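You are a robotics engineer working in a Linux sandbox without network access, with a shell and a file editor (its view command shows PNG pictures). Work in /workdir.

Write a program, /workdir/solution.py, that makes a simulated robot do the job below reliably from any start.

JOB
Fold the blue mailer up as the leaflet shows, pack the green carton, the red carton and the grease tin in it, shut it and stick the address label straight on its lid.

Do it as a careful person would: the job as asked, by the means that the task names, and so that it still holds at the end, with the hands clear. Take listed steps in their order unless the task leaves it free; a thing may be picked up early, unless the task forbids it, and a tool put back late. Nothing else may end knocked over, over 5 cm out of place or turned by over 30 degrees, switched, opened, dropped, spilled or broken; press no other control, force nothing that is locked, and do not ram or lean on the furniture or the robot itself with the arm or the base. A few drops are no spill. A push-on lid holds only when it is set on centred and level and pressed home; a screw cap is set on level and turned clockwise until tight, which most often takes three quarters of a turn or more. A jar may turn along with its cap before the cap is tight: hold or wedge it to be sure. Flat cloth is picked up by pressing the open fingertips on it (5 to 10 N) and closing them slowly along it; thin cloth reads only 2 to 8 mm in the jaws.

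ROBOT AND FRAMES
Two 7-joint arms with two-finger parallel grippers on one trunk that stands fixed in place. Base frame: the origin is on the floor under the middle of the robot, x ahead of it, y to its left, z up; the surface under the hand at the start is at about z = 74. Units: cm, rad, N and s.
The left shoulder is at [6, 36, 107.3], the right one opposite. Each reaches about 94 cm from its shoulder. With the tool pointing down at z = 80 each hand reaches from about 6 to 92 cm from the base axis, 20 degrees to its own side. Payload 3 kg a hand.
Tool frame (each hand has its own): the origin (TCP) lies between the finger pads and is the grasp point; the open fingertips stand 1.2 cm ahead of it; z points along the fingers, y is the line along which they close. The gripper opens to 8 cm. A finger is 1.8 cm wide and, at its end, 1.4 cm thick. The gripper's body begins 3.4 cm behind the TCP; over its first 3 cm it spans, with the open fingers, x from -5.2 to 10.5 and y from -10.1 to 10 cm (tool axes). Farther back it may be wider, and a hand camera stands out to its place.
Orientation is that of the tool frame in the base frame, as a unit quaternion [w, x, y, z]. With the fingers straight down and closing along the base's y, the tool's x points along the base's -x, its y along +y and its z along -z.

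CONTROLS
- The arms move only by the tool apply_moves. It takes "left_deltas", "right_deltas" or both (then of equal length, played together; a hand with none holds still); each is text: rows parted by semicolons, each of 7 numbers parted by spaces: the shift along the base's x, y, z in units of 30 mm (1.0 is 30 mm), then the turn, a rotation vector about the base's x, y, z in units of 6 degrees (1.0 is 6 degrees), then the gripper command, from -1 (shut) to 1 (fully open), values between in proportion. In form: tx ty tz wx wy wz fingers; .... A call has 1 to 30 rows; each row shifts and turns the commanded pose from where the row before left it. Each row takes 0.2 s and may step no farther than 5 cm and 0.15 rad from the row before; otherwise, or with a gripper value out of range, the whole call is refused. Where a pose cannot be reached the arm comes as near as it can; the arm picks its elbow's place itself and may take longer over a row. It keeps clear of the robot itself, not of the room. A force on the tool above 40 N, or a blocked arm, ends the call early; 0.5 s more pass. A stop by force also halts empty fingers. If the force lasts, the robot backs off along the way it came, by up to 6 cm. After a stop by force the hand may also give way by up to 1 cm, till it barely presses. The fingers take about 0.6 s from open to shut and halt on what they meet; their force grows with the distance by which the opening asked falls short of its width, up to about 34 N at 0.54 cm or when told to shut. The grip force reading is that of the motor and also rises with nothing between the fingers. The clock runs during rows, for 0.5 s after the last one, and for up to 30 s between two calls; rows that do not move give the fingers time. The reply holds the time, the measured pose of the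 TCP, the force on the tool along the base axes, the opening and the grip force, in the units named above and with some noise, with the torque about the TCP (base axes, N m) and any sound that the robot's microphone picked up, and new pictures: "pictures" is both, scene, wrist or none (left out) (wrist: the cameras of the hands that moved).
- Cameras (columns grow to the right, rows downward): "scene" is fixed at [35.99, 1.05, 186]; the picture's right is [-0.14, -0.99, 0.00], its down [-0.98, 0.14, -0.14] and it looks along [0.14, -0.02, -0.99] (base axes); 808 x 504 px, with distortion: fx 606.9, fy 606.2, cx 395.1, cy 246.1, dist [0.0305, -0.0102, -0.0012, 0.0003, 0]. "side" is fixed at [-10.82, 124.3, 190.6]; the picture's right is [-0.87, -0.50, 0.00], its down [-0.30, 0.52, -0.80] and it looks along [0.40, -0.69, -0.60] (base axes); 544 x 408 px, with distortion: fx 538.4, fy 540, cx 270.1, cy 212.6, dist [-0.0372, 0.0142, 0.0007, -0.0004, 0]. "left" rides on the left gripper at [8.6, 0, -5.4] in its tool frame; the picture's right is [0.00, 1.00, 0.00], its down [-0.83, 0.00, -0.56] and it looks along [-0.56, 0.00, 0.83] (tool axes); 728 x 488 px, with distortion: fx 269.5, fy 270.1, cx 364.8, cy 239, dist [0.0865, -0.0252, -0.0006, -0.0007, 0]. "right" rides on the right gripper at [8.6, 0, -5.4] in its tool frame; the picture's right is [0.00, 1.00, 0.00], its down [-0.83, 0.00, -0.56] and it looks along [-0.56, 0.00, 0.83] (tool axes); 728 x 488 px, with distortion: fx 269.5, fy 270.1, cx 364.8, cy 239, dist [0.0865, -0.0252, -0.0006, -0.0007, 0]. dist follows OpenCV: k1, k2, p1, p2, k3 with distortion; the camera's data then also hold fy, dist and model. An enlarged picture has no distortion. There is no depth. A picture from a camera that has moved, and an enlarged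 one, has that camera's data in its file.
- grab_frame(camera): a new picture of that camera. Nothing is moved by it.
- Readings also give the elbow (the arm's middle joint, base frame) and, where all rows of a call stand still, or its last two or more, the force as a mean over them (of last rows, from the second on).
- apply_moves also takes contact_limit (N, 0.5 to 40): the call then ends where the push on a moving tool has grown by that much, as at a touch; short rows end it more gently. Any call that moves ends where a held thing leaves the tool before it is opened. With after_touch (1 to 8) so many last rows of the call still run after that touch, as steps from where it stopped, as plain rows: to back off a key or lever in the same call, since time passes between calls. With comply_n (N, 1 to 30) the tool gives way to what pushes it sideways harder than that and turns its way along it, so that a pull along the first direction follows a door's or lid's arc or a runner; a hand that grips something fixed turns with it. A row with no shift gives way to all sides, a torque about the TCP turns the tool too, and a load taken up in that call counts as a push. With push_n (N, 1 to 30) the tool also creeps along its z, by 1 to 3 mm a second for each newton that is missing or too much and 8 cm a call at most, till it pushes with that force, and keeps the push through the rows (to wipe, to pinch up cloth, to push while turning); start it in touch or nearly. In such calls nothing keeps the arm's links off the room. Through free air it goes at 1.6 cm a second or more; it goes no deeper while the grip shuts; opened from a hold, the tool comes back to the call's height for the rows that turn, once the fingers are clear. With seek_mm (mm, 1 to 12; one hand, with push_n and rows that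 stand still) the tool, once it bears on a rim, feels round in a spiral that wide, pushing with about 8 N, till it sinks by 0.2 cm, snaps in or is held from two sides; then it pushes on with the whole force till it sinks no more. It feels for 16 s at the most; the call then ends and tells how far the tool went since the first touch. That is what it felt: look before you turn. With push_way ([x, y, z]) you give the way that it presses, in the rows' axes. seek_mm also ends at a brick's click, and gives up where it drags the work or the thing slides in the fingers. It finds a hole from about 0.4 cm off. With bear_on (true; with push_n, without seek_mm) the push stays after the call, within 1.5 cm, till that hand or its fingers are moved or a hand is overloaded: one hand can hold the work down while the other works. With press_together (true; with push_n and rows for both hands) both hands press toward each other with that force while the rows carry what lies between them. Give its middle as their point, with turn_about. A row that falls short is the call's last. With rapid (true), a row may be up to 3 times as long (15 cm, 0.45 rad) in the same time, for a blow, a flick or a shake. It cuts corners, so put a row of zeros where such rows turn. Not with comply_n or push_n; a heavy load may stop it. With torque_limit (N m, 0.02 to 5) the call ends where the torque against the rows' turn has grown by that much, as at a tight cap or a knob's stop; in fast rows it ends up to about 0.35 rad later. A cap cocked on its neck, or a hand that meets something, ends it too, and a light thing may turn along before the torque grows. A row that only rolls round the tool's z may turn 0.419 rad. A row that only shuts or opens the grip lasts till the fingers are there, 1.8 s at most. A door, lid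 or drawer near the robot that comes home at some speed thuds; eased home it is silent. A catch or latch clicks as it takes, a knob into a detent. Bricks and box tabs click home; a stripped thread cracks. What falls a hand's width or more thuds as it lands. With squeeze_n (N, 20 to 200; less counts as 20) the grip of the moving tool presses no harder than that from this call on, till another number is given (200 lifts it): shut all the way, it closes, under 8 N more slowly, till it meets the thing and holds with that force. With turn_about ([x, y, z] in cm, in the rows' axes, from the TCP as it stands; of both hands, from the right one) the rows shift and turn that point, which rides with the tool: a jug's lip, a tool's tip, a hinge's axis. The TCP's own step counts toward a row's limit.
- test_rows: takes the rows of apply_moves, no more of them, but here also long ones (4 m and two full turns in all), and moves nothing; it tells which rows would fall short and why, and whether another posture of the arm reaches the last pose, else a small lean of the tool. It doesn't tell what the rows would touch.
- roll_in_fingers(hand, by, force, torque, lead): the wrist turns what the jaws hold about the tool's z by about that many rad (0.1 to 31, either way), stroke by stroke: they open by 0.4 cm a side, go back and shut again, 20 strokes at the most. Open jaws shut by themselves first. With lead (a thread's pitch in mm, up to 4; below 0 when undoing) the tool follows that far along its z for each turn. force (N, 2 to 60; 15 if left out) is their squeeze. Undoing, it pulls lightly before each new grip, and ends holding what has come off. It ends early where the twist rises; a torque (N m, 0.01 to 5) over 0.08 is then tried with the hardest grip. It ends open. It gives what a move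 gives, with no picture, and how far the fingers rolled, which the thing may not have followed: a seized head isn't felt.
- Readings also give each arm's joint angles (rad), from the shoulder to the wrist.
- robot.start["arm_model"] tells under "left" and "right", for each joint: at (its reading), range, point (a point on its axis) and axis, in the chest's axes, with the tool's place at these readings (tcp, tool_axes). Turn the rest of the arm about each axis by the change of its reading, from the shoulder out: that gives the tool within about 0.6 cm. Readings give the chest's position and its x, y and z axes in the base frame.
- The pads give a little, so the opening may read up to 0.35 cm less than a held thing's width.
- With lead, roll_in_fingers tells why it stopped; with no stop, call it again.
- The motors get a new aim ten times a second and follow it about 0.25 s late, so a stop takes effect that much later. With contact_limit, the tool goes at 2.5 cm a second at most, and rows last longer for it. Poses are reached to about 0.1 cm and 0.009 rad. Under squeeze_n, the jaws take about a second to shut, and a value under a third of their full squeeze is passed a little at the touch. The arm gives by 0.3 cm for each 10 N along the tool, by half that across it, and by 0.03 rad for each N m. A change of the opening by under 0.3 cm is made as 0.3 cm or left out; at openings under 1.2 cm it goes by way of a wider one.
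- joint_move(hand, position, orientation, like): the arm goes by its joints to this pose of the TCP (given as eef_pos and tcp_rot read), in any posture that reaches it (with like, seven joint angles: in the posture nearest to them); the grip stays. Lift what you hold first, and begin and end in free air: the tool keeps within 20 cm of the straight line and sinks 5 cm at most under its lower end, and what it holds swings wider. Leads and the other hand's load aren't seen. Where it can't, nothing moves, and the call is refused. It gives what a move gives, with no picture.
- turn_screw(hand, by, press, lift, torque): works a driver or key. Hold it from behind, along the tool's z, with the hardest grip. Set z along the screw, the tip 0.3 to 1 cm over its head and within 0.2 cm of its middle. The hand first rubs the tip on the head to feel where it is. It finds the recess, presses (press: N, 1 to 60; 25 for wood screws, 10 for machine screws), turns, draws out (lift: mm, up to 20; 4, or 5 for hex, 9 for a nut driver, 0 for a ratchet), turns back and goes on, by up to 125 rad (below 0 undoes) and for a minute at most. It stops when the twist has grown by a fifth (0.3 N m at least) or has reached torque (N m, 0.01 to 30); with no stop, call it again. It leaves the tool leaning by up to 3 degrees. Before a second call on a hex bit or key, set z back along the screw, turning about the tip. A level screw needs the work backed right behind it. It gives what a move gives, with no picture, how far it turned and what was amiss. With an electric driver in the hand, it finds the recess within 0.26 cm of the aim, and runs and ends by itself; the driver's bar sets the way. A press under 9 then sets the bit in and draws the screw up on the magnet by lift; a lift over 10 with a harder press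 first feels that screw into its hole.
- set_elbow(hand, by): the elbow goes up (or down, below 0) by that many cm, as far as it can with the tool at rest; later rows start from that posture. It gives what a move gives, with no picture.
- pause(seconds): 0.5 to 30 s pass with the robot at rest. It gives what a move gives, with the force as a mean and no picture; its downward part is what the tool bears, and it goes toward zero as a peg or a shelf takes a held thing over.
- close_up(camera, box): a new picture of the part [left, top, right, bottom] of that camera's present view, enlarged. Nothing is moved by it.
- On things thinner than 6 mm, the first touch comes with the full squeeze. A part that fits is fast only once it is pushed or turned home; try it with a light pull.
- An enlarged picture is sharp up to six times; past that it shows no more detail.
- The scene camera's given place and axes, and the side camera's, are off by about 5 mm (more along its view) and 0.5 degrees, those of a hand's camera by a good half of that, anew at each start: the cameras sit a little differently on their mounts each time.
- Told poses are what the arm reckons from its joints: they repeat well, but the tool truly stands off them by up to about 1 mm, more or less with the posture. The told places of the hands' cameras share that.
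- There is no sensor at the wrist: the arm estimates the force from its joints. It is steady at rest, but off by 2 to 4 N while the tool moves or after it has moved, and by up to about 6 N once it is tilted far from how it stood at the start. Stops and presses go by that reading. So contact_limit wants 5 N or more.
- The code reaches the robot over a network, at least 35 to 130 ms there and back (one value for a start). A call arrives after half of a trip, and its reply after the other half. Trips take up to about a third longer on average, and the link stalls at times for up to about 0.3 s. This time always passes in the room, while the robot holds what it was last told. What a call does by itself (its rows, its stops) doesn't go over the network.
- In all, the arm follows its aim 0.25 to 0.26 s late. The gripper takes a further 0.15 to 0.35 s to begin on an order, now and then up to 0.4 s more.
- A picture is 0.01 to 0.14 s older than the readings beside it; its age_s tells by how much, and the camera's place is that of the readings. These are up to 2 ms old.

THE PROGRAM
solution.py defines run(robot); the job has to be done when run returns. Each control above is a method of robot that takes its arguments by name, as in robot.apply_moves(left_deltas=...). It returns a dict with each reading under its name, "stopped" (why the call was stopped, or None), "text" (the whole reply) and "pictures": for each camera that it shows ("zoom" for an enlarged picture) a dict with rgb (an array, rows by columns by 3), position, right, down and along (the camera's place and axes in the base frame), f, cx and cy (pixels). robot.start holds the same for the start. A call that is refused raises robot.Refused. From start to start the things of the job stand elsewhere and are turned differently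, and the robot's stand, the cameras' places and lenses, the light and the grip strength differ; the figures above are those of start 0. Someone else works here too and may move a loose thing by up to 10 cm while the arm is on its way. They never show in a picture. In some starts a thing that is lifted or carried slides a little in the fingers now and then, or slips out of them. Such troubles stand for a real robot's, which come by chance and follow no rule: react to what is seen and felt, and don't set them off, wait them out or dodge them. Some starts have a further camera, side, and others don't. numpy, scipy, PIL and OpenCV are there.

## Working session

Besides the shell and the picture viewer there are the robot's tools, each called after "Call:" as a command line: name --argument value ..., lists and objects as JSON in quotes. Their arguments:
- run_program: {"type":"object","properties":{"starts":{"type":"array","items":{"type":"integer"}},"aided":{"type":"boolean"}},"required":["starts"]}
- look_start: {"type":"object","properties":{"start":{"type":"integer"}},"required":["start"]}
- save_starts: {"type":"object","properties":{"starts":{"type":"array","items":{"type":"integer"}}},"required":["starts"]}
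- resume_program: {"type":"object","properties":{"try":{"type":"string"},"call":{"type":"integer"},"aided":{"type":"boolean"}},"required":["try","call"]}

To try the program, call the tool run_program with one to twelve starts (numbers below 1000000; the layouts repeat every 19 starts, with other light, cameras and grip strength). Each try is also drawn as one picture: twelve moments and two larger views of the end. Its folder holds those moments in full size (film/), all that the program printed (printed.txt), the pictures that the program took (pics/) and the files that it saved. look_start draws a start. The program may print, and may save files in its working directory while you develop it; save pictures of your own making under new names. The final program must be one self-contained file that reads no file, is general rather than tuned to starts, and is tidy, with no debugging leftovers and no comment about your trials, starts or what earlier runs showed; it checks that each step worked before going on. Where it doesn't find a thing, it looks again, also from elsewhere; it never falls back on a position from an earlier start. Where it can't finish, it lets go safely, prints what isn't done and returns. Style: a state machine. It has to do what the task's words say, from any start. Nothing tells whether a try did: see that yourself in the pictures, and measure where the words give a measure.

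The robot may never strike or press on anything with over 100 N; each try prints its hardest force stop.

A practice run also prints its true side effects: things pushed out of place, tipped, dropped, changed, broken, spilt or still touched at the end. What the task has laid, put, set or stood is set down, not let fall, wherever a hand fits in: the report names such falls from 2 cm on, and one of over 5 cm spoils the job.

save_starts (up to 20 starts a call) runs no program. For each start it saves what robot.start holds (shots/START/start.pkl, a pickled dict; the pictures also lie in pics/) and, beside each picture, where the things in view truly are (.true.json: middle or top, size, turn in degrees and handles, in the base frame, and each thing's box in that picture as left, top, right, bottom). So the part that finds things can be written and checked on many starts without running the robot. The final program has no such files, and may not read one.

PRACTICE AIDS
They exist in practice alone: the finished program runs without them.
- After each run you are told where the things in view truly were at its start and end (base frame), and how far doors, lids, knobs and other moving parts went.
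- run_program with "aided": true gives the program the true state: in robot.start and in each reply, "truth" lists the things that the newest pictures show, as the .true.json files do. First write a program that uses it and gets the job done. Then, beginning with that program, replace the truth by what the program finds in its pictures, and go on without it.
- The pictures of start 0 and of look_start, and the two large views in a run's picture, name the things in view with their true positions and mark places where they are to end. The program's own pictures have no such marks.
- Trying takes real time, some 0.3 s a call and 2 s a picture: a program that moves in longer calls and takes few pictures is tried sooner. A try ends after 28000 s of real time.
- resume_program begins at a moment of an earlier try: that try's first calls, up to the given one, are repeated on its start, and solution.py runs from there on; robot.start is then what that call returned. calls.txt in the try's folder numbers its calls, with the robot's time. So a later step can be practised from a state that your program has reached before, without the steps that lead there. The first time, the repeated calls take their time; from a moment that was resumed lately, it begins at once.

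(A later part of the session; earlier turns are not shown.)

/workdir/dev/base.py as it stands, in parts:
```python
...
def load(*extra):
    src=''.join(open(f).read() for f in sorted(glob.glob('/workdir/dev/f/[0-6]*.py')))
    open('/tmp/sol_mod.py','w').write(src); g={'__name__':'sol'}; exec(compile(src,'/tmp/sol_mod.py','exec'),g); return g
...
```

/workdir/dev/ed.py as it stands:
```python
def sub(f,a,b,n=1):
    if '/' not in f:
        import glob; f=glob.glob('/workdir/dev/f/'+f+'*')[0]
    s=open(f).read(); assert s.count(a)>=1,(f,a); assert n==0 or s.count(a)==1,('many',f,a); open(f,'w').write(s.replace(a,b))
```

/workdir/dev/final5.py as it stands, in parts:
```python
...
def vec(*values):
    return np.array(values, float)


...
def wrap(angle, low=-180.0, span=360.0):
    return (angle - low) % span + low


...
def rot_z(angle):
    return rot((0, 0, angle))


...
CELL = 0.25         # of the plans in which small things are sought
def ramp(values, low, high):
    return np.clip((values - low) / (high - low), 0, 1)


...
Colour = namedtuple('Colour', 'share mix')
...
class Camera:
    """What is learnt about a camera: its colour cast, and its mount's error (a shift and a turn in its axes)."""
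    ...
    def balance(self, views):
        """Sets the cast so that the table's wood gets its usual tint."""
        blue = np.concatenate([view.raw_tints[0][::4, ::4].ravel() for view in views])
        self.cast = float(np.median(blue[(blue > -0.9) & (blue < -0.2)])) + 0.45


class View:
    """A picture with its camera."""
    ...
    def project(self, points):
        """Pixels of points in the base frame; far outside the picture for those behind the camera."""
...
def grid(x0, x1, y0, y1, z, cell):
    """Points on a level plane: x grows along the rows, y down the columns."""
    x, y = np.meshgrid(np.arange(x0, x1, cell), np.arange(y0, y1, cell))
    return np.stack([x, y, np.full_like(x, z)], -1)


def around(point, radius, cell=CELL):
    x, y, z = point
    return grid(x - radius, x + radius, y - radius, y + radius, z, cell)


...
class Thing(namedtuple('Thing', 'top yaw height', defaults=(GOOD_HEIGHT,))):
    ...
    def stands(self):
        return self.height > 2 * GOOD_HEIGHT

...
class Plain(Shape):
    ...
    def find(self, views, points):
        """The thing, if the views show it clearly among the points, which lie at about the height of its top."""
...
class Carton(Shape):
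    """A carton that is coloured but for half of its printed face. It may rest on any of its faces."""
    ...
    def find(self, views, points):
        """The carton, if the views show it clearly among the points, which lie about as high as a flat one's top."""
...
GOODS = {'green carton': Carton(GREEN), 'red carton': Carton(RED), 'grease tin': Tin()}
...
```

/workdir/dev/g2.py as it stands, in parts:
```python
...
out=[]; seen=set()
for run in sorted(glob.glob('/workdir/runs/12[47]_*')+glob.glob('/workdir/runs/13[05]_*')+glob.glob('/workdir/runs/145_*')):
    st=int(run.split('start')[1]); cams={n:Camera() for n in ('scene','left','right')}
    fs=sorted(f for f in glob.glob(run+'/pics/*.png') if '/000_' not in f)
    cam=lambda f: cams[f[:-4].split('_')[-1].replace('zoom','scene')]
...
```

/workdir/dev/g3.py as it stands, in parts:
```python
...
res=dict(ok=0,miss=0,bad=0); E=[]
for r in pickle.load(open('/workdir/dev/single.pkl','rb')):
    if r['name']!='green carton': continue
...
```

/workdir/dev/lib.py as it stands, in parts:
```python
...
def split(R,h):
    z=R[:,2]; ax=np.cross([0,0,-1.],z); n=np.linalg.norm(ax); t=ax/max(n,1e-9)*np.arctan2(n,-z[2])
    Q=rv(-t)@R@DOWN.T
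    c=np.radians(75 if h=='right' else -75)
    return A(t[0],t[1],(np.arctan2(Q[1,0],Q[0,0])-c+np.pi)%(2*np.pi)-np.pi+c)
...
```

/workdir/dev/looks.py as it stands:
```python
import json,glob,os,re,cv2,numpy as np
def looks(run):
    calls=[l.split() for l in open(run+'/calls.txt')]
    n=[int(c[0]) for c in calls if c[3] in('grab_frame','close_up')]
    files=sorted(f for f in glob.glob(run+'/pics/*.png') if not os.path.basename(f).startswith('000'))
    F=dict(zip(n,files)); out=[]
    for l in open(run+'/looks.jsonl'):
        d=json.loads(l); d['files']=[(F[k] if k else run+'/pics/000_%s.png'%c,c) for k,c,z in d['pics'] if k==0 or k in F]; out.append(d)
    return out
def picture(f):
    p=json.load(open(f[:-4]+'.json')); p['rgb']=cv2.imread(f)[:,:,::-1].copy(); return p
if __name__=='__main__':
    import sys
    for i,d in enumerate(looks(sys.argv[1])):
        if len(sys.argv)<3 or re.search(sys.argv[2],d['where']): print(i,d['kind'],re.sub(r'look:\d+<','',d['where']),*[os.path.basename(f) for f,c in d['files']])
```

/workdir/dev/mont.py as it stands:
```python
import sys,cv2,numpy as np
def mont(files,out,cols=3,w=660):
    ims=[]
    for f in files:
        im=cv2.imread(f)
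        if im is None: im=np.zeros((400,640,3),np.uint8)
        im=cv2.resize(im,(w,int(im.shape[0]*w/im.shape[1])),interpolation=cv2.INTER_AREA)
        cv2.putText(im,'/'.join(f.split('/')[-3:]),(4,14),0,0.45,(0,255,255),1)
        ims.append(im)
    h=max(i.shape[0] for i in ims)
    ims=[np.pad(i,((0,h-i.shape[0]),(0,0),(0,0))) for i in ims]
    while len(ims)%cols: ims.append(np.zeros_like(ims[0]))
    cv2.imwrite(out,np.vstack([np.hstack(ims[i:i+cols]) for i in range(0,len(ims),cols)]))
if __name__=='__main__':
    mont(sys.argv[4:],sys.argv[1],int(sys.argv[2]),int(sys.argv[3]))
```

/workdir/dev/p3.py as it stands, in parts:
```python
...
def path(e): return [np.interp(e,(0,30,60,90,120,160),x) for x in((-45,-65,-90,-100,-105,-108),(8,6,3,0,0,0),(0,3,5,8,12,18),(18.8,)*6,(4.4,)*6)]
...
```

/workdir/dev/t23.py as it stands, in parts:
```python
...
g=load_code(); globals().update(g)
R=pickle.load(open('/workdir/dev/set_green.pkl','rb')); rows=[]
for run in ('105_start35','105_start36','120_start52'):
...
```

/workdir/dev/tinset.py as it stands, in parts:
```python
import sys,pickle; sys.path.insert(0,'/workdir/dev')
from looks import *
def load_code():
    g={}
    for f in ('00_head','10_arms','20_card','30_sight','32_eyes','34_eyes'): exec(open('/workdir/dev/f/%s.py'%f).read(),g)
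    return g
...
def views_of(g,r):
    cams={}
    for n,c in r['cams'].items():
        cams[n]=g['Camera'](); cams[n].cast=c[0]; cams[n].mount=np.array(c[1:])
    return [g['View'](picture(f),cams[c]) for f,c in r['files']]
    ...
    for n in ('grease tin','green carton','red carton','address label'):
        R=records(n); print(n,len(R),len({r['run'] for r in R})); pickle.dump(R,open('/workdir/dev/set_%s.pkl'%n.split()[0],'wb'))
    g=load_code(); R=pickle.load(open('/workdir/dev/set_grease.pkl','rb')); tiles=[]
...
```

```bash
cd /workdir; cat dev/f/10_arms.py; grep -n "def tool" -A8 dev/f/00_head.py; grep -n "seek(\|find_from_above\|eyes.find(" dev/f/*.py
```

```text
# ---------------------------------------------------------------- the arms

DOWN = tool(180)
PARK = {'left': Pose(vec(58, 38, 108), tool(90, 22), None),
        'right': Pose(vec(58, -38, 108), tool(-90, 22), None)}
PARK_JOINTS = (-0.1, -0.05, -0.05, 2.12, 0.4, 1.17, -1.9)
MID_YAW = {'left': -75.0, 'right': 75.0}        # the middle of each wrist's range
FAST = dict(step=4.5, turn=8.0)


def split_turn(R, hand):
    """An orientation as a lean (two numbers) and a yaw inside the wrist's range."""
    axis = np.cross(rise(-1), R[:, 2])
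    size = np.linalg.norm(axis)
    lean = axis / max(size, 1e-9) * np.degrees(np.arctan2(size, -R[2, 2]))
    Q = rot(-lean) @ R @ DOWN.T
    return vec(lean[0], lean[1], wrap(np.degrees(np.arctan2(Q[1, 0], Q[0, 0])), MID_YAW[hand] - 180))


def join_turn(parts):
    return rot((parts[0], parts[1], 0)) @ rot_z(parts[2]) @ DOWN


Hold = namedtuple('Hold', 'name least')         # what a hand holds, and the opening below which it is gone


class Arms:
    """Plays paths of waypoints (base frame), keeps the newest readings and watches what the hands hold."""

    def __init__(self, robot):
        self.robot = robot
        self.now = dict(robot.start)
        self.aim = {hand: self.pose(hand) for hand in HANDS}
        self.held = {}
        self.clicks = 0

    def call(self, control, **args):
        try:
            reply = getattr(self.robot, control)(**args)
        except self.robot.Refused as refusal:
            raise Trouble(f'{control} was refused: {refusal}') from None
        self.now.update(reply)
        self.clicks += sum(line.count('click') for line in re.findall(r'heard:.*', reply['text']))
        for hand, hold in list(self.held.items()):
            if self.is_empty(hand, hold.least):
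                del self.held[hand]
                raise Trouble(f'the {hold.name} has slipped out of the {hand} hand')
        return reply

    def is_empty(self, hand, least):
        """Whether the jaws read less than that, and still do so once the hand has come to rest."""
        if self.opening(hand) < least:
            self.now.update(self.robot.pause(seconds=0.5))
        return self.opening(hand) < least

    def confirm_hold(self, hand, name, least, most):
        """Checks by the opening that the jaws have shut on the thing; it is watched till they open."""
        if self.is_empty(hand, least) or self.opening(hand) > most:
            raise Trouble(f'the {name} is not in the {hand} hand')
        self.held[hand] = Hold(name, least)

    def pose(self, hand):
        w, x, y, z = self.now[hand + '_tcp_rot']
        return Pose(vec(*self.now[hand + '_eef_pos']), Rotation.from_quat([x, y, z, w]).as_matrix(),
                    self.opening(hand))

    def tips(self, hand):
        pose = self.pose(hand)
        return pose.p + pose.R[:, 2] * TIP

    def opening(self, hand):
        return self.now[hand + '_opening']

    def force(self, hand):
        return vec(*self.now[hand + '_force'])

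    def wait(self, seconds):
        self.call('pause', seconds=seconds)

    def move(self, paths, step=3.0, turn=6.9):
        """Plays the hands' paths together, waypoint by waypoint; raises Trouble if they are held up."""
        hitches = 0
        while any(paths.values()):
            rows = self.interpolate(paths, step, turn)
            reply = self.play({hand: poses[:30] for hand, poses in rows.items()})
            stop, done = reply['stopped'] or '', 30
            short = re.search(r'\(row (\d+): [^;]*; short by ([\d.]+) cm', reply['text'])
            slid = re.search(r'row (\d+).*left the tool', stop)
            if stop or short or not all(self.on_aim(hand) for hand in rows):
                hitches += 1
                self.settle(rows)
                if slid:                                        # only a flap slid off a finger
                    done = int(slid.group(1))
                elif short and not stop and float(short.group(2)) < 3:      # skirt what is out of reach
                    done = int(short.group(1))
                elif stop:
                    raise Blocked(stop)
                elif short:
                    raise OutOfReach('a hand cannot reach its aim')
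                else:
                    done = min(30, max(map(len, rows.values())) - 1)
                if hitches > 8:
                    raise OutOfReach('a hand does not get to its aim')
            paths = {hand: poses[done:] for hand, poses in rows.items()}

    def touch_down(self, hand, pose, step=0.15, limit=7.0):
        """Goes straight toward the pose till the hand, or what it holds, bears on something; gives what is left."""
        rows = self.interpolate({hand: [pose]}, step, 3.0)
        if self.play({hand: rows[hand][:30]}, contact_limit=limit)['stopped']:
            self.settle([hand])
        return np.linalg.norm(self.aim[hand].p - pose.p)

    def wipe(self, hand, shift, force):
        """Draws the fingertips along by the shift while they press with that force."""
        self.play(self.interpolate({hand: [self.aim[hand].shifted(*shift)]}, 0.15, 3.0), push_n=force)
        self.settle([hand])

    def play(self, rows, **limits):
        return self.call('apply_moves', **limits, **{
            hand + '_deltas': ';'.join(self.row(hand, pose) for pose in poses) for hand, poses in rows.items()})

    def settle(self, hands):
        """After a stop the robot goes on from where the hands are."""
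        for hand in hands:
            self.aim[hand] = self.pose(hand)._replace(jaws=self.aim[hand].jaws)

    def on_aim(self, hand):
        miss = np.linalg.norm(self.pose(hand).p - self.aim[hand].p)
        return miss < 0.45 + 0.035 * np.linalg.norm(self.force(hand))

    def interpolate(self, paths, step, turn):
        rows = {hand: [self.aim[hand]] for hand in paths}
        for index in range(max(map(len, paths.values()))):
            legs, count = {}, 1
            for hand, path in paths.items():
                start, goal = rows[hand][-1], path[min(index, len(path) - 1)]
                first = split_turn(start.R, hand)
                change = split_turn(goal.R, hand) - first
                swing = 20 * max(np.linalg.norm(rotvec(join_turn(first + change * (t + 0.05))
                                                       @ join_turn(first + change * t).T))
                                 for t in (0, 0.5, 0.95))
                count = max(count, np.linalg.norm(goal.p - start.p) / step, swing / turn,
                            goal.rows if index < len(path) else 1)
                legs[hand] = start, goal, first, change
            count = int(np.ceil(count - 0.01))
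            for hand, (start, goal, first, change) in legs.items():
                jaws = start.jaws if goal.jaws is None else goal.jaws
                rows[hand] += [Pose(start.p + (goal.p - start.p) * t, join_turn(first + change * t), jaws)
                               for t in np.arange(1, count + 1) / count]
        return {hand: poses[1:] for hand, poses in rows.items()}

    def row(self, hand, pose):
        last = self.aim[hand]
        if pose.jaws > last.jaws + 0.1:
            self.held.pop(hand, None)
        shift, turn = np.round(pose.p - last.p, 2), np.round(rotvec(pose.R @ last.R.T), 2)
        self.aim[hand] = Pose(last.p + shift, rot(turn) @ last.R, pose.jaws)
        fingers = np.clip(pose.jaws / 4 - 1, -1, 1)
        return ' '.join(f'{number:.5f}' for number in (*shift / 3, *turn / 6, fingers))

    def park(self):
        """Takes the hands up beside the work, their cameras on it and their elbows high."""
        with suppress(OutOfReach):
            self.move({hand: [PARK[hand]] for hand in HANDS}, **FAST)
        for hand in HANDS:
            if np.abs(vec(*self.now[hand + '_joint angles']) - PARK_JOINTS)[[1, 3, 4, 6]].max() > 0.07:
                self.straighten(hand)

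    def straighten(self, hand):
        x, y, z, w = Rotation.from_matrix(PARK[hand].R).as_quat()
        self.call('joint_move', hand=hand, position=PARK[hand].p.tolist(), orientation=[w, x, y, z],
                  like=list(PARK_JOINTS))
        self.settle([hand])


91:def tool(azimuth, lean=0.0, roll=0.0):
92-    """Fingers down, with the hand camera toward the azimuth (0 is +u, 90 is +v).
93-
94-    The hand leans toward its camera by lean, and toward the azimuth plus 90 by roll.
95-    """
96-    return rot_z(azimuth) @ rot_x(-roll) @ rot_y(lean) @ np.diag([1.0, -1.0, -1.0])
97-
98-
99-def leaning(azimuth, outward, forward):
dev/f/34_eyes.py:168:    def find_from_above(self, shape, near):
dev/f/34_eyes.py:175:    def seek(self, shape, near):
dev/f/34_eyes.py:177:        return (self.find(shape, near) or self.find_from_above(shape, near)
dev/f/60_job.py:366:        good = self.good = self.eyes.seek(GOODS[name], self.places[name])
dev/f/60_job.py:387:        good = self.eyes.find(GOODS[name], good.spot(), ['left'])
dev/f/60_job.py:428:            good = self.eyes.find(GOODS[name], top, ['left'])
dev/f/60_job.py:442:        seen = {other: self.eyes.find(GOODS[other], self.places[name]) for other in SLOTS}
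dev/f/60_job.py:576:        label = self.eyes.seek(LABEL, self.bench.label.top)
dev/f/60_job.py:605:        label = self.eyes.find(LABEL, before.top, ['right'])
dev/f/60_job.py:659:        label = self.eyes.seek(LABEL, self.mailer.to_base((LABEL_U, 0, RIM)))
```

```bash
cd /workdir; cat > dev/g4.py <<'E'
import sys,time; sys.path.insert(0,'/workdir/dev')
from tinset import *
cv2.setNumThreads(1)
g=load_code(); globals().update(g)
lo,hi=map(float,sys.argv[1:3])
C=Carton(Colour(lambda blue, green, light: ramp(green, lo, hi) * ramp(blue - 1.2 * green, 0.6, 0.3), (-1, 1, 0)))
start={}
R=pickle.load(open('/workdir/dev/set_green.pkl','rb'))
for r in R:
    t=r['t']
    if abs(t['centre'][2]-75.6)<.05: start.setdefault(int(r['run'].split('start')[1])%19,(*t['centre'][:2],76.4,t['yaw']))
res=dict(ok=0,miss=0,bad=0); E=[]
for r in R:
    V=views_of(g,r); t=r['t']; B=json.loads(r['B']) if isinstance(r['B'],str) else r['B']
    P=grid(B[0]-4,B[1],-62,66,76.4,CELL) if r['whole'] else around(r['near'],16)
    f=C.find(V,P)
    k='miss' if not f else 'bad' if np.linalg.norm(f.top[:2]-t['centre'][:2])>1 or (t['tilt']<10 and abs(wrap(f.yaw-t['yaw']))>5) else 'ok'
    res[k]+=1
    if k=='bad': print(r['files'][0][0][14:],t['centre'],t['yaw'],t['tilt'],f.top.round(1),round(f.yaw),round(f.height,1))
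    if k=='ok': E.append(np.linalg.norm(f.top[:2]-t['centre'][:2]))
print(lo,hi,res,np.percentile(E,[50,90,99]).round(2))
# whole table with the carton painted out
fp=0
for run in sorted(glob.glob('/workdir/runs/13[05]_*')+glob.glob('/workdir/runs/145_*')):
    st=int(run.split('start')[1]); cams={n:Camera() for n in ('scene','left','right')}
    fs=sorted(f for f in glob.glob(run+'/pics/*.png') if '/000_' not in f)
    V=[View(picture(f),cams[f[:-4].split('_')[-1]]) for f in fs[:5]]
    x=vec(*start[st%19])
    for v in V:
        box=np.array([(u,w,z) for u in (-5,5) for w in (-3.5,3.5) for z in (0.3,-2)])@rot_z(x[3]).T+x[:3]; px=v.project(box)
        if px.min()>-3000: cv2.fillConvexPoly(v.rgb,cv2.convexHull(px.astype(np.int32)),(150,150,150))
    for c in cams.values(): c.balance([v for v in V if v.camera is c])
    f=C.find(V,grid(22,80,-62,66,76.4,CELL))
    if f: fp+=1; print('FP',st,x,f)
print('fp',fp)
E
export OMP_NUM_THREADS=1; time (python3 dev/g4.py 0.05 0.35 > v/a.txt &  python3 dev/g4.py 0.04 0.19 > v/b.txt; wait); tail -n 25 v/a.txt v/b.txt | cut -c1-200
```

```text
==> v/a.txt <==
126_start31/pics/220_zoom.png [56.7, 1.0, 75.1] 179.0 0 [56.7 -1.6 75.9] -1 1.5
0.05 0.35 {'ok': 249, 'miss': 2, 'bad': 1} [0.12 0.23 0.37]
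fp 0

==> v/b.txt <==
120_start42/pics/229_zoom.png [52.5, 12.5, 76.5] 180.0 90 [50.3 15.7 75.9] 99 1.5
0.04 0.19 {'ok': 251, 'miss': 0, 'bad': 1} [0.12 0.21 0.29]
FP 89 [54.5 28.8 76.4 83. ] Thing(top=array([ 73.18864798, -61.04909011,  76.10335809]), yaw=np.float64(57.565579548906676), height=np.float64(1.4600000000000006))
fp 1
real	4m48.434s
user	8m3.549s
sys	0m1.596s
```

```bash
cd /workdir; P=runs/135_start89/pics; python3 dev/mont.py v/m1.png 2 700 $P/002_scene.png $P/007_right.png
```

```text
(no output)
```

View /workdir/v/m1.png

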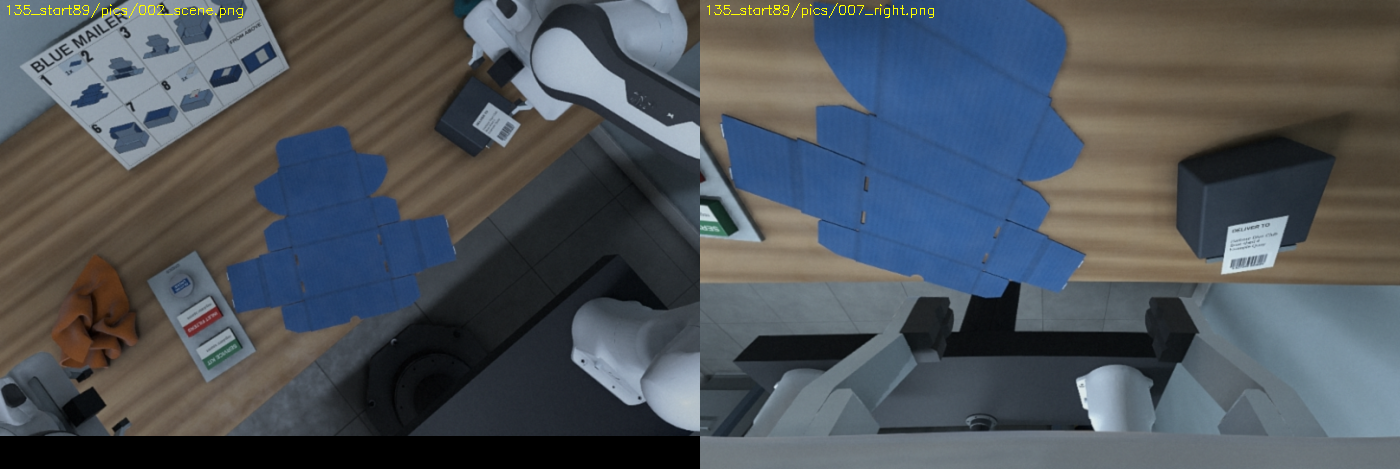

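```bash
cd /workdir/dev; cp -r f f_ctx19; python3 - <<'E'
from ed import sub
sub('30','''# For each colour: how much''','''def unveiled(tint, light):
    """A tint as it would be without the glare that lightens and pales it."""
    return tint * (1 + 2.2 * np.maximum(light + 0.1, 0))


# For each colour: how much''')
sub('30','''GREEN = Colour(lambda blue, green, light: ramp(green, 0.05, 0.35) * ramp(blue - 1.2 * green, 0.6, 0.3), (-1, 1, 0))
RED = Colour(lambda blue, green, light: ramp(-green, 0.08, 0.3), (1, -1, 0))''',
'''GREEN = Colour(lambda blue, green, light: ramp(unveiled(green, light), 0.05, 0.3)
               * ramp(blue - 1.2 * green, 0.6, 0.3), (-1, 1, 0))
RED = Colour(lambda blue, green, light: ramp(unveiled(-green, light), 0.08, 0.3), (1, -1, 0))''')
E
cat > g5.py <<'E'
import sys,time; sys.path.insert(0,'/workdir/dev')
from tinset import *
cv2.setNumThreads(1)
g=load_code(); globals().update(g)
name=sys.argv[1]+' carton'; C=GOODS[name]
if len(sys.argv)>2: C=Carton(Colour(lambda blue, green, light: ramp(-green, 0.08, 0.3), (1, -1, 0)))
res=dict(ok=0,miss=0,bad=0); E=[]
for r in pickle.load(open('/workdir/dev/single.pkl','rb')):
    if r['name']!=name: continue
    c=Camera(); c.cast=r['cast']; v=View(picture(r['f']),c); x=vec(*r['x'])
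    t=C.find([v],around(x[:3]+(3,2,0),16))
    k='miss' if not t else 'bad' if np.linalg.norm(t.top[:2]-x[:2])>1 or abs(wrap(t.yaw-x[3]))>5 or t.stands() else 'ok'
    res[k]+=1
    if k=='bad': print(r['f'][14:],r['g'].round(2),x,t.top.round(1),round(t.yaw),round(t.height,1))
    if k=='ok': E.append(np.linalg.norm(t.top[:2]-x[:2]))
print('single',res,np.percentile(E,[50,90]).round(2))
start={}
R=pickle.load(open('/workdir/dev/set_%s.pkl'%sys.argv[1],'rb'))
for r in R:
    t=r['t']
    if abs(t['centre'][2]-75.6)<.05: start.setdefault(int(r['run'].split('start')[1])%19,(*t['centre'][:2],76.4,t['yaw']))
res=dict(ok=0,miss=0,bad=0); E=[]
for r in R:
    V=views_of(g,r); t=r['t']; B=json.loads(r['B']) if isinstance(r['B'],str) else r['B']
    P=grid(B[0]-4,B[1],-62,66,76.4,CELL) if r['whole'] else around(r['near'],16)
    f=C.find(V,P)
    k='miss' if not f else 'bad' if np.linalg.norm(f.top[:2]-t['centre'][:2])>1 or (t['tilt']<10 and abs(wrap(f.yaw-t['yaw']))>5) else 'ok'
    res[k]+=1
    if k=='bad': print(r['files'][0][0][14:],t['centre'],t['yaw'],t['tilt'],f.top.round(1),round(f.yaw),round(f.height,1))
    if k=='ok': E.append(np.linalg.norm(f.top[:2]-t['centre'][:2]))
print('full',res,np.percentile(E,[50,90,99]).round(2))
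fp=0
for run in sorted(glob.glob('/workdir/runs/13[05]_*')+glob.glob('/workdir/runs/145_*')):
    st=int(run.split('start')[1]); cams={n:Camera() for n in ('scene','left','right')}
    fs=sorted(f for f in glob.glob(run+'/pics/*.png') if '/000_' not in f)
    V=[View(picture(f),cams[f[:-4].split('_')[-1]]) for f in fs[:5]]
    x=vec(*start[st%19])
    for v in V:
        box=np.array([(u,w,z) for u in (-5,5) for w in (-3.5,3.5) for z in (0.3,-2)])@rot_z(x[3]).T+x[:3]; px=v.project(box)
        if px.min()>-3000: cv2.fillConvexPoly(v.rgb,cv2.convexHull(px.astype(np.int32)),(150,150,150))
    for c in cams.values(): c.balance([v for v in V if v.camera is c])
    f=C.find(V,grid(22,80,-62,66,76.4,CELL))
    if f: fp+=1; print('FP',st,x,f.top.round(1),round(f.height,1))
print('fp',fp)
E
cd ..; export OMP_NUM_THREADS=1; time (python3 dev/g5.py green > v/a.txt &  python3 dev/g5.py red > v/b.txt; wait); tail -n 25 v/a.txt v/b.txt | cut -c1-200
```

```text
==> v/a.txt <==
130_start80/pics/006_left.png [0.19 0.25 0.33] [48.9 30.4 76.4 96. ] [45.6 30.7 76.3] -84 1.5
135_start89/pics/006_left.png [0.14 0.21 0.26] [54.5 28.8 76.4 83. ] [51.5 29.1 76.2] -97 1.5
single {'ok': 147, 'miss': 8, 'bad': 2} [0.3 0.5]
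full {'ok': 251, 'miss': 1, 'bad': 0} [0.13 0.22 0.33]
fp 0

==> v/b.txt <==
130_start83/pics/243_left.png [0.   0.02 0.03] [66.3 42.6 76.4 79. ] [63.7 43.6 76.3] 79 1.5
135_start94/pics/246_left.png [-0.01 -0.    0.01] [ 57.3  27.6  76.4 -91. ] [61.5 26.2 76.2] 266 1.5
single {'ok': 260, 'miss': 6, 'bad': 2} [0.27 0.47]
104_start29/pics/256_zoom.png [58.7, 2.9, 75.1] 1.0 0 [58.5  5.2 77.2] -179 1.5
120_start46/pics/236_zoom.png [58.3, 46.2, 75.6] -177.0 0 [58.1 45.  77. ] -181 1.5
125_start24/pics/308_zoom.png [57.2, 5.4, 81.9] -180.0 2 [58.9  5.4 76.1] -181 1.5
126_start27/pics/276_zoom.png [58.3, 46.2, 75.6] -177.0 0 [57.8 45.6 77. ] -168 1.5
126_start31/pics/248_zoom.png [56.2, 0.1, 78.4] 177.0 90 [56.3 -3.7 80. ] -2 5.0
126_start31/pics/252_zoom.png [56.2, 0.1, 78.4] 177.0 90 [57.1  0.8 79.2] -3 5.0
full {'ok': 222, 'miss': 1, 'bad': 6} [0.1  0.19 0.35]
fp 0
real	5m24.033s
user	10m13.177s
sys	0m2.366s
```

```bash
cd /workdir; export OMP_NUM_THREADS=1; python3 dev/g5.py red old > v/a.txt; cut -c1-200 v/a.txt; sed -n 1,135p dev/f/60_job.py
```

```text
127_start67/pics/006_left.png [-0.17 -0.14 -0.12] [ 57.5  30.2  76.4 -90. ] [59.1 30.  79.8] -91 5.0
130_start73/pics/006_left.png [-0.16 -0.12 -0.1 ] [  58.2   36.7   76.4 -110. ] [58.1 36.6 76.3] 66 1.5
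130_start83/pics/243_left.png [0.   0.02 0.03] [66.3 42.6 76.4 79. ] [63.7 43.6 76.3] 79 1.5
135_start86/pics/006_left.png [-0.16 -0.11 -0.08] [ 57.5  30.2  76.4 -90. ] [59.4 30.3 79.8] -92 5.0
135_start94/pics/246_left.png [-0.01 -0.    0.01] [ 57.3  27.6  76.4 -91. ] [61.5 26.2 76.2] 266 1.5
145_start105/pics/006_left.png [-0.17 -0.14 -0.12] [ 57.5  30.2  76.4 -90. ] [58.9 30.3 79.8] -91 5.0
single {'ok': 247, 'miss': 15, 'bad': 6} [0.26 0.48]
125_start24/pics/308_zoom.png [57.2, 5.4, 81.9] -180.0 2 [58.9  5.4 76.2] -181 1.5
126_start31/pics/248_zoom.png [56.2, 0.1, 78.4] 177.0 90 [56.3 -3.7 80. ] -2 5.0
126_start31/pics/252_zoom.png [56.2, 0.1, 78.4] 177.0 90 [57.1  0.8 79.2] -3 5.0
full {'ok': 222, 'miss': 4, 'bad': 3} [0.1  0.19 0.35]
fp 0
# ---------------------------------------------------------------- the job

SWING = (((7, 118, 4), (12, 118, 9), (18, 118, 15), (26, 118, 23)),      # lid, tuck flap, the hand's tilt
         ((35, 117, 28), (43, 116, 24), (50, 115, 19), (58, 114, 14)),
         ((63, 113, 10), (68, 111, 6), (72, 109, 3)))
SHUT = {'lid': 91.0, 'tuck': 88.5}
LABEL_IN_JAWS = (0.012, 0.3)                    # the least and the most opening

# Where a state that was cut short is taken up again.
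RESUME = {'back_wall': 'square_up', 'take_up': 'make_room', 'smooth_label': 'take_label', 'inspect': 'take_label'}
PATIENCE = 15           # how often a state may be entered with no part of the job getting done

# For each of the goods: its place on the floor, how far off its middle and how deep it is gripped.
Slot = namedtuple('Slot', 'u v off_centre depth')
SLOTS = {'green carton': Slot(2.9, 0.65, 0.95, 0.85),
         'red carton': Slot(-2.9, 0.65, 0.95, 0.85),
         'grease tin': Slot(0.0, -0.3, 0.0, 1.2)}

Stuck = namedtuple('Stuck', 'x y z turn')


def locked(end):
    """The folds of a finished end of the mailer."""
    return {end + ' outer': 89.6, end + ' top': 92.5, end + ' inner': 87.0,
            end + ' front ear': 89.5, end + ' back ear': 89.5, 'front': 89.5, 'back': 89.5}


class Job:
    """The state machine. A state checks whether its step is done, does it if not, and names the next state."""

    def __init__(self, robot):
        self.arms = Arms(robot)
        self.eyes = Eyes(self.arms)
        self.mailer = self.bench = self.good = self.interrupted = None
        self.folds, self.hoped = dict(FLAT), {}
        self.places = {}                # where each of the goods was last seen or laid
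        self.side = -1                  # the end whose wall is next
        self.squeezes = 0               # how often that wall has been pressed home
        self.lean = 0.0                 # of the hand that holds one of the goods or the label
        self.visits = Counter()
        self.to_do = ['fold the mailer', *(f'pack the {name}' for name in SLOTS), 'shut the lid', 'stick the label']

    def run(self):
        state = 'survey'
        while state != 'done' and self.visits[state] < PATIENCE:
            self.visits[state] += 1
            try:
                state = getattr(self, state)()
            except Trouble as trouble:
                print(f'{state}: {trouble}')
                self.visits[state] += 2 * isinstance(trouble, Blocked)
                if state != 'recover':
                    self.interrupted = RESUME.get(state, state)
                state = 'recover'

    # -------- moving and looking

    def go(self, frame, work=None, aid=None, **options):
        paths = {}
        for hand, path in ((frame.work, work), (frame.aid, aid)):
            if path is not None:
                paths[hand] = [frame.place(pose) for pose in ([path] if isinstance(path, Pose) else path)]
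        self.arms.move(paths, **options)

    def expect(self, *loose, **hoped):
        """Notes which folds the step may change, and the angles that it works toward."""
        self.hoped = dict(hoped, **{name: self.folds[name] for name in loose})

    def look(self, *free):
        """Measures the mailer's place and the named folds anew, with the hands where they are."""
        self.mailer, self.folds = self.eyes.find_mailer(self.mailer, [self.folds], free, parked=False)

    def stand_back(self, in_doubt=False):
        """Parks the hands and sees what the step has done."""
        self.arms.park()
        guesses = [dict(self.folds, **self.hoped)] + [self.folds] * in_doubt
        self.mailer, self.folds = self.eyes.find_mailer(self.mailer, guesses, tuple(self.hoped), parked=True)
        self.folds['floor'] *= self.folds['floor'] > 6

    def approach(self, side, work=None, aid=None):
        """Brings the hands to their hovers, makes sure that the mailer is still there, and gives its frame."""
        before = self.mailer
        self.go(before.facing(side), work, aid, **FAST)
        self.look()
        if self.mailer.offset_from(before) > 1.0:
            raise Trouble('the mailer has been moved')
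        return self.mailer.facing(side)

    def is_at_mailer(self, point):
        return (np.abs(self.mailer.from_base(point)[:2]) < (9, HALF_DEPTH)).all()

    def tick_off(self, part):
        if part in self.to_do:
            self.to_do.remove(part)
            self.visits.clear()

    # -------- holding the mailer by its front wall

    def hold_card(self, hand, name='mailer'):
        self.arms.confirm_hold(hand, name, 0.12, 0.8)

    def take_front_wall(self, side, u, lean):
        grip, floor = wall_grip(self.folds['front'], u, lean), self.folds['floor']
        frame = self.approach(side, aid=self.round_the_lid(grip) + [tipped(grip.shifted(0, -1, 9, jaws=4), floor)])
        self.go(frame, aid=[tipped(pose, floor) for pose in (
            grip.shifted(0, -0.4, 3, jaws=4), grip.shifted(0, -0.4, jaws=4, rows=3), grip.using(4), grip.using(0, 5))])
        self.hold_card(frame.aid)
        return frame, grip

    def leave_front_wall(self, frame, grip):
        self.go(frame, aid=grip.using(3.5))
        clear = grip.shifted(*(-3 * grip.R[:, 2]), jaws=3.5, rows=3)
        self.go(frame, aid=[clear.shifted(0, -0.5), grip.shifted(-2, -2, 9, jaws=3.5)] + self.round_the_lid(grip))

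    def round_the_lid(self, grip):
        return [grip.shifted(-10, -5, 15, jaws=4)] if self.folds['back'] > 60 else []

    def anchor(self, side):
        """Takes the front wall of the finished box, coming in front of the wings; also gives the way back."""
        grip = wall_grip(89.5, -5, 0, 4.8)
        way = [grip.shifted(*shift, jaws=3.4) for shift in ((-12, -7, 15), (0, -5, 7), (0, -0.5, 4.4))]
        frame = self.approach(side, aid=way[:2])
        self.go(frame, aid=[way[2], grip.shifted(dv=-0.5, jaws=3.4, rows=4), grip.using(3.4, 2), grip.using(0, 5)])
        self.hold_card(frame.aid)
        return frame, grip, [grip.using(3.4, 4)] + [grip.shifted(*shift, jaws=3.4) for shift in (
            (0, -0.8, 0), (0, -0.8, 4.4), (0, -7, 6), (-12, -7, 15))]

    def carry(self, frame, grip, goal, lift):
        """Takes the mailer by its front wall to the goal, its back edge trailing on the table."""
        self.go(frame, aid=grip.shifted(dz=lift, rows=4))
        self.folds['floor'] = 0.0
        try:
            self.go(goal, aid=grip.shifted(dz=lift), step=2, turn=3.4)
        finally:
            self.mailer = frame_held(self.arms.pose(frame.aid), frame.place(grip), frame)
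```

```bash
cd /workdir; sed -n 430,760p dev/f/60_job.py
```

```text
                break
            self.places[name] = good.top
        raise Trouble(f'the {name} does not stay in sight and in place')

    def make_room(self):
        """Draws a thing that could not be taken up away from the other goods, by a fingertip on its top."""
        def room_at(point):
            return min(point[0] - self.bench.edge + 5, *(np.linalg.norm((point - other)[:2]) for other in crowd))

        if 'left' in self.arms.held:
            return 'place'
        name = self.next_good()
        seen = {other: self.eyes.find(GOODS[other], self.places[name]) for other in SLOTS}
        good = seen.pop(name)
        crowd = [other.top for other in seen.values() if other] + [self.mailer.origin]
        if not good or self.is_at_mailer(good.top) or room_at(good.top) > 10:
            return 'pick'
        way = max((3 * rot_z(angle)[:, 0] for angle in range(0, 360, 20)), key=lambda way: room_at(good.top + way))
        lowest = tips_at((*good.top[:2], self.bench.height_at(good.top) + 0.6), tool(90), 0)
        self.arms.move({'left': [lowest.shifted(dz=14), lowest.shifted(dz=8.5)]}, **FAST)
        if self.arms.touch_down('left', lowest, 0.3, 5) > 0.01:
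            self.arms.wipe('left', way, 7)
        self.arms.move({'left': [self.arms.aim['left'].shifted(dz=12)]})
        self.stand_back()
        return 'pick'

    def place(self):
        """Lays the cartons side by side on the floor, and the tin on them."""
        if 'left' not in self.arms.held:
            return 'pick'
        name = self.arms.held['left'].name
        slot = SLOTS[name]
        low = tips_at((-slot.u, slot.v - slot.off_centre, 2.6 + 2.5 * sin(self.lean)), tool(-90, self.lean), 4.3)
        try:
            frame = self.approach(-1, [low.shifted(22 + slot.u, -7, 7.4), low.shifted(16 + slot.u, -1.5, 7.4),
                                       low.shifted(dz=7.4)])
            self.go(frame, [low.shifted(dz=7.4), low.shifted(dz=4.5)])
        finally:                                                # from here on it is sought under the hand
            self.places[name] = vec(*self.arms.tips('left')[:2], TABLE + 2.2)
        self.arms.touch_down('left', frame.place(low), 0.3, 10)
        self.go(frame, frame.take(self.arms.aim['left']).using(5.6, 4))
        self.go(frame, [low.shifted(dz=4.5, jaws=5.6, rows=4), low.shifted(dz=6.4, jaws=5.6),
                        low.shifted(0, -6, 11, jaws=5.6), low.shifted(20 + slot.u, -9, 14, jaws=5.6)])
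        self.stand_back()
        return 'pick'

    # -------- states: the lid

    def wing(self):
        """Folds a wing of the lid so far that it springs back to just inside the side wall."""
        side = next((side for side in (1, -1) if self.folds[END[side] + ' wing'] < 86), None)
        if not side:
            return 'crease_tuck'
        if self.move_box(self.bench.place_for('packing', 1), 6):
            return 'wing'
        name = END[side] + ' wing'
        self.expect('lid', **{name: 93.0})
        frame, _, leave = self.anchor(side)
        now = self.folds[name] - 8 * (self.folds[name] > 20)
        start, last = on_wing(now, 3, gap=1), on_wing(80)
        self.go(frame, [start.shifted(7, 0, 8, rows=1), start.shifted(4, 0, 2, rows=1), start], step=4)
        self.go(frame, [on_wing(angle) for angle in (0, 10, 20, 30, 45, 60, 75, 90, 105, 120, 140, 150, 160)
                        if angle >= now - 5])
        self.arms.wait(8)
        self.go(frame, [on_wing(135), on_wing(110), last, last.shifted(4, -2, 8, R=tool(-90))])
        self.go(frame, aid=leave)
        self.stand_back()
        return 'wing'

    def crease_tuck(self):
        """Starts the tuck flap's crease in the jaws, so that the flap leans forward."""
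        self.expect('lid', 'tuck')
        frame, _, leave = self.anchor(-1)
        now = self.folds['tuck'] * (self.folds['tuck'] > 10)
        self.go(frame, [tips_at((16, 3, 29), tool(-30), 4), tuck_pinch(now, 4, 1, off=5), tuck_pinch(now, 4, 3),
                        tuck_pinch(now, 0, 5)])
        self.hold_card(frame.work, 'tuck flap')
        self.go(frame, [tuck_pinch(angle) for angle in (8, 16, 24, 32, 40, 50) if angle > min(now, 45)])
        self.expect('lid', tuck=25.0)
        self.arms.wait(3)
        self.go(frame, [tuck_pinch(40), tuck_pinch(28), tuck_pinch(25, 4, 4), tuck_pinch(25, 4, 2, off=4)])
        self.go(frame, aid=leave)
        self.stand_back()
        return 'shut'

    def shut(self):
        """Folds the tuck flap down against the lid and, holding both so, swings the lid shut."""
        lid, tuck = self.folds['lid'], self.folds['tuck']
        if lid > 82:
            self.folds.update(SHUT)
            self.tick_off('shut the lid')
            return 'take_label'
        self.expect(**SHUT)
        astride = lid < 62
        if lid < 18:
            self.fold_tuck()
        elif astride:
            self.take_ridge(lid, tuck)
        else:
            self.approach(-1, on_lid(lid, 6.5).shifted(dz=6))
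        for legs in SWING:
            legs = [leg for leg in legs if leg[0] > self.folds['lid'] + 2]
            if legs and astride:
                self.look()
                self.go(self.mailer.facing(-1), [astride_ridge(*leg) for leg in legs])
                self.folds.update(lid=legs[-1][0] - 6.0, tuck=legs[-1][1] + 4.0)
        self.look()
        frame, start = self.mailer.facing(-1), self.folds['lid'] + 7
        self.go(frame, [on_lid(start, 5.5), on_lid(start + 1, 6.5)])
        self.folds.update(lid=start - 6, tuck=178 - start)
        self.look()
        frame = self.mailer.facing(-1)
        self.go(frame, [on_lid(lid, 6.5) for lid in (80, 85, 91, 97) if lid > start])
        self.arms.wait(12)
        self.go(frame, [on_lid(91, 6.5), on_lid(84, 6.5), on_lid(84, 6.5).shifted(dz=8)])
        self.stand_back()
        return 'shut'

    def fold_tuck(self):
        """One finger bears the tuck flap down while the other backs the upright lid."""
        frame = self.approach(-1, [on_tuck_edge(25, 1, above=9).shifted(du=10), on_tuck_edge(25, 1, above=5)])
        self.go(frame, [on_tuck_edge(25, 2, above=1), on_tuck_edge(25, 3, above=0.2)]
                + [on_tuck_edge(tuck) for tuck in (30, 38, 46, 58, 70, 82)])
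        self.go(frame, [astride_ridge(4, tuck, 0, slack) for tuck, slack in ((100, 0.8), (110, 0.5), (118, 0.1))])
        self.folds.update(lid=3.0, tuck=118.0)

    def take_ridge(self, lid, tuck):
        """Gets astride the tuck crease of a lid that has sprung half open."""
        tilt = 10.0
        first = astride_ridge(lid, tuck, tilt, 0.4, 0.7)
        frame = self.approach(-1, first.shifted(dz=7, jaws=8))
        self.go(frame, [first.shifted(dz=2, jaws=8), first]
                + [astride_ridge(lid + 3, tuck + (116 - tuck) * share, tilt, 0, 0.7 + 0.3 * share)
                   for share in (0.2, 0.4, 0.6, 0.8, 1)])
        self.folds['tuck'] = 116.0

    # -------- states: the label

    def take_label(self):
        """Bends up the end of the label that stands out from its feeder, pinches it and peels the label off."""
        def pinch(v, z, jaws, rows):
            return label_pinch(0, v, z, 58, self.lean, jaws, rows)

        self.expect()
        if self.visits['take_label'] > 1 and self.label_clings():
            return 'stick_label'
        label = self.eyes.seek(LABEL, self.bench.label.top)
        if label and self.is_at_mailer(label.top):
            return 'smooth_label'
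        if not label or abs(label.top[2] - TABLE - FEEDER_TOP) > 1:
            raise Trouble('the label is not seen on its feeder')
        # Close to the shoulder the hand has to come in from the side; after a failure it takes the other way.
        self.lean = 35.0 * ((label.top[0] < 43.5) == self.visits['take_label'] % 2)
        self.go(label_frame(label), tips_at((0, 4, 17), tool(0, -35), 3), **FAST)
        feeder = self.follow_label(label)
        self.go(feeder, [label_pinch(0, 1, 16, 58, self.lean or -35, 3, 1), pinch(-4.6, 11, 4.5, 1)], **FAST)
        self.follow_label(label)
        under = [pinch(-4.8, 8, 5.2, 2), pinch(-4.5, 5.3, 5.2, 2), pinch(-2.55, 5.3, 5.2, 4), pinch(-2.55, 6.5, 5.2, 4)]
        lift = [pinch(-2.55 + 0.4 * t ** 2, 6.5 + 1.6 * t, 5.2 - 3.7 * t, 2) for t in np.arange(1, 7) / 6]
        self.go(feeder, under + lift)
        with suppress(Blocked):                                 # the opening tells whether the pinch has worked
            self.go(feeder, lift[-1].using(0, 5))
        self.arms.confirm_hold('right', 'label', *LABEL_IN_JAWS)
        self.go(feeder, [pinch(-1.4, 11, 0, 6), pinch(2, 16, 0, 8)])
        return 'stick_label'

    def label_clings(self):
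        """Shuts the jaws, and so takes hold of the label again if it is glued to a finger."""
        self.arms.move({'right': [self.arms.aim['right'].using(0, 8)]})
        with suppress(Trouble):
            self.arms.confirm_hold('right', 'label', *LABEL_IN_JAWS)
        return 'right' in self.arms.held

    def follow_label(self, before):
        """The label's frame, if it is still where it was."""
        label = self.eyes.find(LABEL, before.top, ['right'])
        if not label or label_frame(label).offset_from(label_frame(before), 4) > 1.2:
            raise Trouble('the label is not where it was')
        return label_frame(label)

    def stick_label(self):
        """Lays the label's free end on the lid, pins it there and lets go of the other end."""
        if 'right' not in self.arms.held:
            return 'take_label'
        held, pitch = Pinched(self.lean, 0.0, 0.0, 5.0), 35 + 0.43 * self.lean
        shown = label_pinch(LABEL_U, -4, 13.5, pitch, held.lean, 0)
        pin = tips_at((LABEL_U, 3, RIM), tool(105, 25 + 0.29 * held.lean), 2.4, corner=(0.85, 0, TIP))
        frame = self.approach(1, [label_pinch(LABEL_U, -4, 18, 58, held.lean, 0, 1), shown])
        self.go(frame, aid=tips_at((-12, 8, 22), tool(135), 2.4))
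        held = self.watch_label(frame, held)
        lay, leave = label_laid(held, pitch)
        self.go(frame, aid=pin.shifted(0, 2, 3))
        frame = self.approach(1, lay[0].shifted(dz=1.3))
        self.go(frame, lay[:2])
        del self.arms.held['right']                             # from here on the glue holds it
        self.go(frame, lay[2:])
        self.go(frame, aid=[pin.shifted(dz=1, rows=3), pin.shifted(dz=0.2, rows=3), pin.shifted(dz=-0.35, rows=6)])
        self.go(frame, leave)
        self.go(frame, [leave[-1].shifted(0, -3, 5), tips_at((16, -6, 22), tool(0), 1.5)],
                [pin.shifted(dz=1, rows=3), pin.shifted(dz=7)])
        self.stand_back()
        return 'smooth_label'

    def watch_label(self, frame, planned):
        """How the label lies in the right hand, seen from the left one; as it was pinched if it cannot be made out."""
        for v, z, lean in ((5, 14, 27), (6, 16, 20)):
            self.go(frame, aid=tips_at((LABEL_U, v, z), tool(105, lean), 2.4))
            held = self.eyes.find_held_label('right', 'left', planned)
            if held:
                return held
        return planned

    def smooth_label(self):
        """Dabs the label down along its length, and presses the lid home beside it."""
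        label = self.label_on_lid()
        dabs = [tips_at((-label.x, label.y + v, RIM), tool(-90), 2.2) for v in (3, 0, -3)]
        frame = self.approach(-1, dabs[0].shifted(dz=7))
        self.go(frame, [dab.shifted(dz=dz, rows=rows) for dab in dabs
                        for dz, rows in ((2, 2), (0.35, 3), (-0.25, 4), (0.35, 3), (2, 2))])
        touch = tips_at((-label.x, -4.1, RIM), tool(-90), 8)
        frame = self.approach(-1, touch.shifted(dz=9))
        self.go(frame, [touch.shifted(dz=4), touch.shifted(dz=0.4, rows=6), touch.shifted(dz=-1.0, rows=5)])
        self.arms.wait(5)
        self.go(frame, [touch.shifted(dz=0.4, rows=4), touch.shifted(dz=9)])
        self.stand_back()
        return 'inspect'

    def label_on_lid(self):
        """The label's place, turn and height in the mailer's frame."""
        label = self.eyes.seek(LABEL, self.mailer.to_base((LABEL_U, 0, RIM)))
        if not label or not self.is_at_mailer(label.top):
            raise Trouble('the label is not seen on the lid')
        return Stuck(*self.mailer.from_base(label.top), wrap(label.yaw - self.mailer.yaw, -90, 180))

    def inspect(self):
        label = self.label_on_lid()
        if label.z > RIM + 0.35:                                # the lid or the label still stands up
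            return 'smooth_label'
        if abs(label.turn) < 6 and abs(label.x) < 5.8 and abs(label.y) < 1.6:
            self.tick_off('stick the label')
        return 'done'

    # -------- states: when something goes wrong

    def recover(self):
        """Takes the hands away, sees how things stand, and goes back to the step."""
        self.withdraw(keep=(*SLOTS, 'label'))
        if self.mailer:
            self.stand_back(in_doubt=True)
        return self.interrupted

    def withdraw(self, keep=()):
        """Sets down and lets go of all but the things to keep, and backs the hands out to their parks."""
        arms = self.arms
        arms.settle(HANDS)
        for hand, hold in list(arms.held.items()):
            if hold.name not in (*keep, 'tuck flap'):
                with suppress(Trouble):
                    depth = arms.tips(hand)[2] - TABLE - 0.5
                    arms.touch_down(hand, arms.aim[hand].shifted(dz=-depth), max(depth / 30, 0.2))
        ways = {}
        for hand in HANDS:
            here = arms.aim[hand]
            if hand not in arms.held or arms.held[hand].name not in keep:
                here = here.using(min(arms.opening(hand) + 2, 8), 4)
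            if self.mailer and arms.tips(hand)[2] < TABLE + 30:
                ways[hand] = way_out(here, self.mailer.facing(1 if hand == 'right' else -1))
        for leg in range(3):
            try:
                arms.move({hand: [way[leg]] for hand, way in ways.items()}, step=2)
            except Trouble:
                arms.settle(HANDS)
        arms.park()
        arms.settle(HANDS)


def run(robot):
    job = Job(robot)
    try:
        job.run()
    finally:
        if job.to_do:
            with suppress(Trouble):
                job.withdraw()
            print('Not done:', ', '.join(job.to_do))
```

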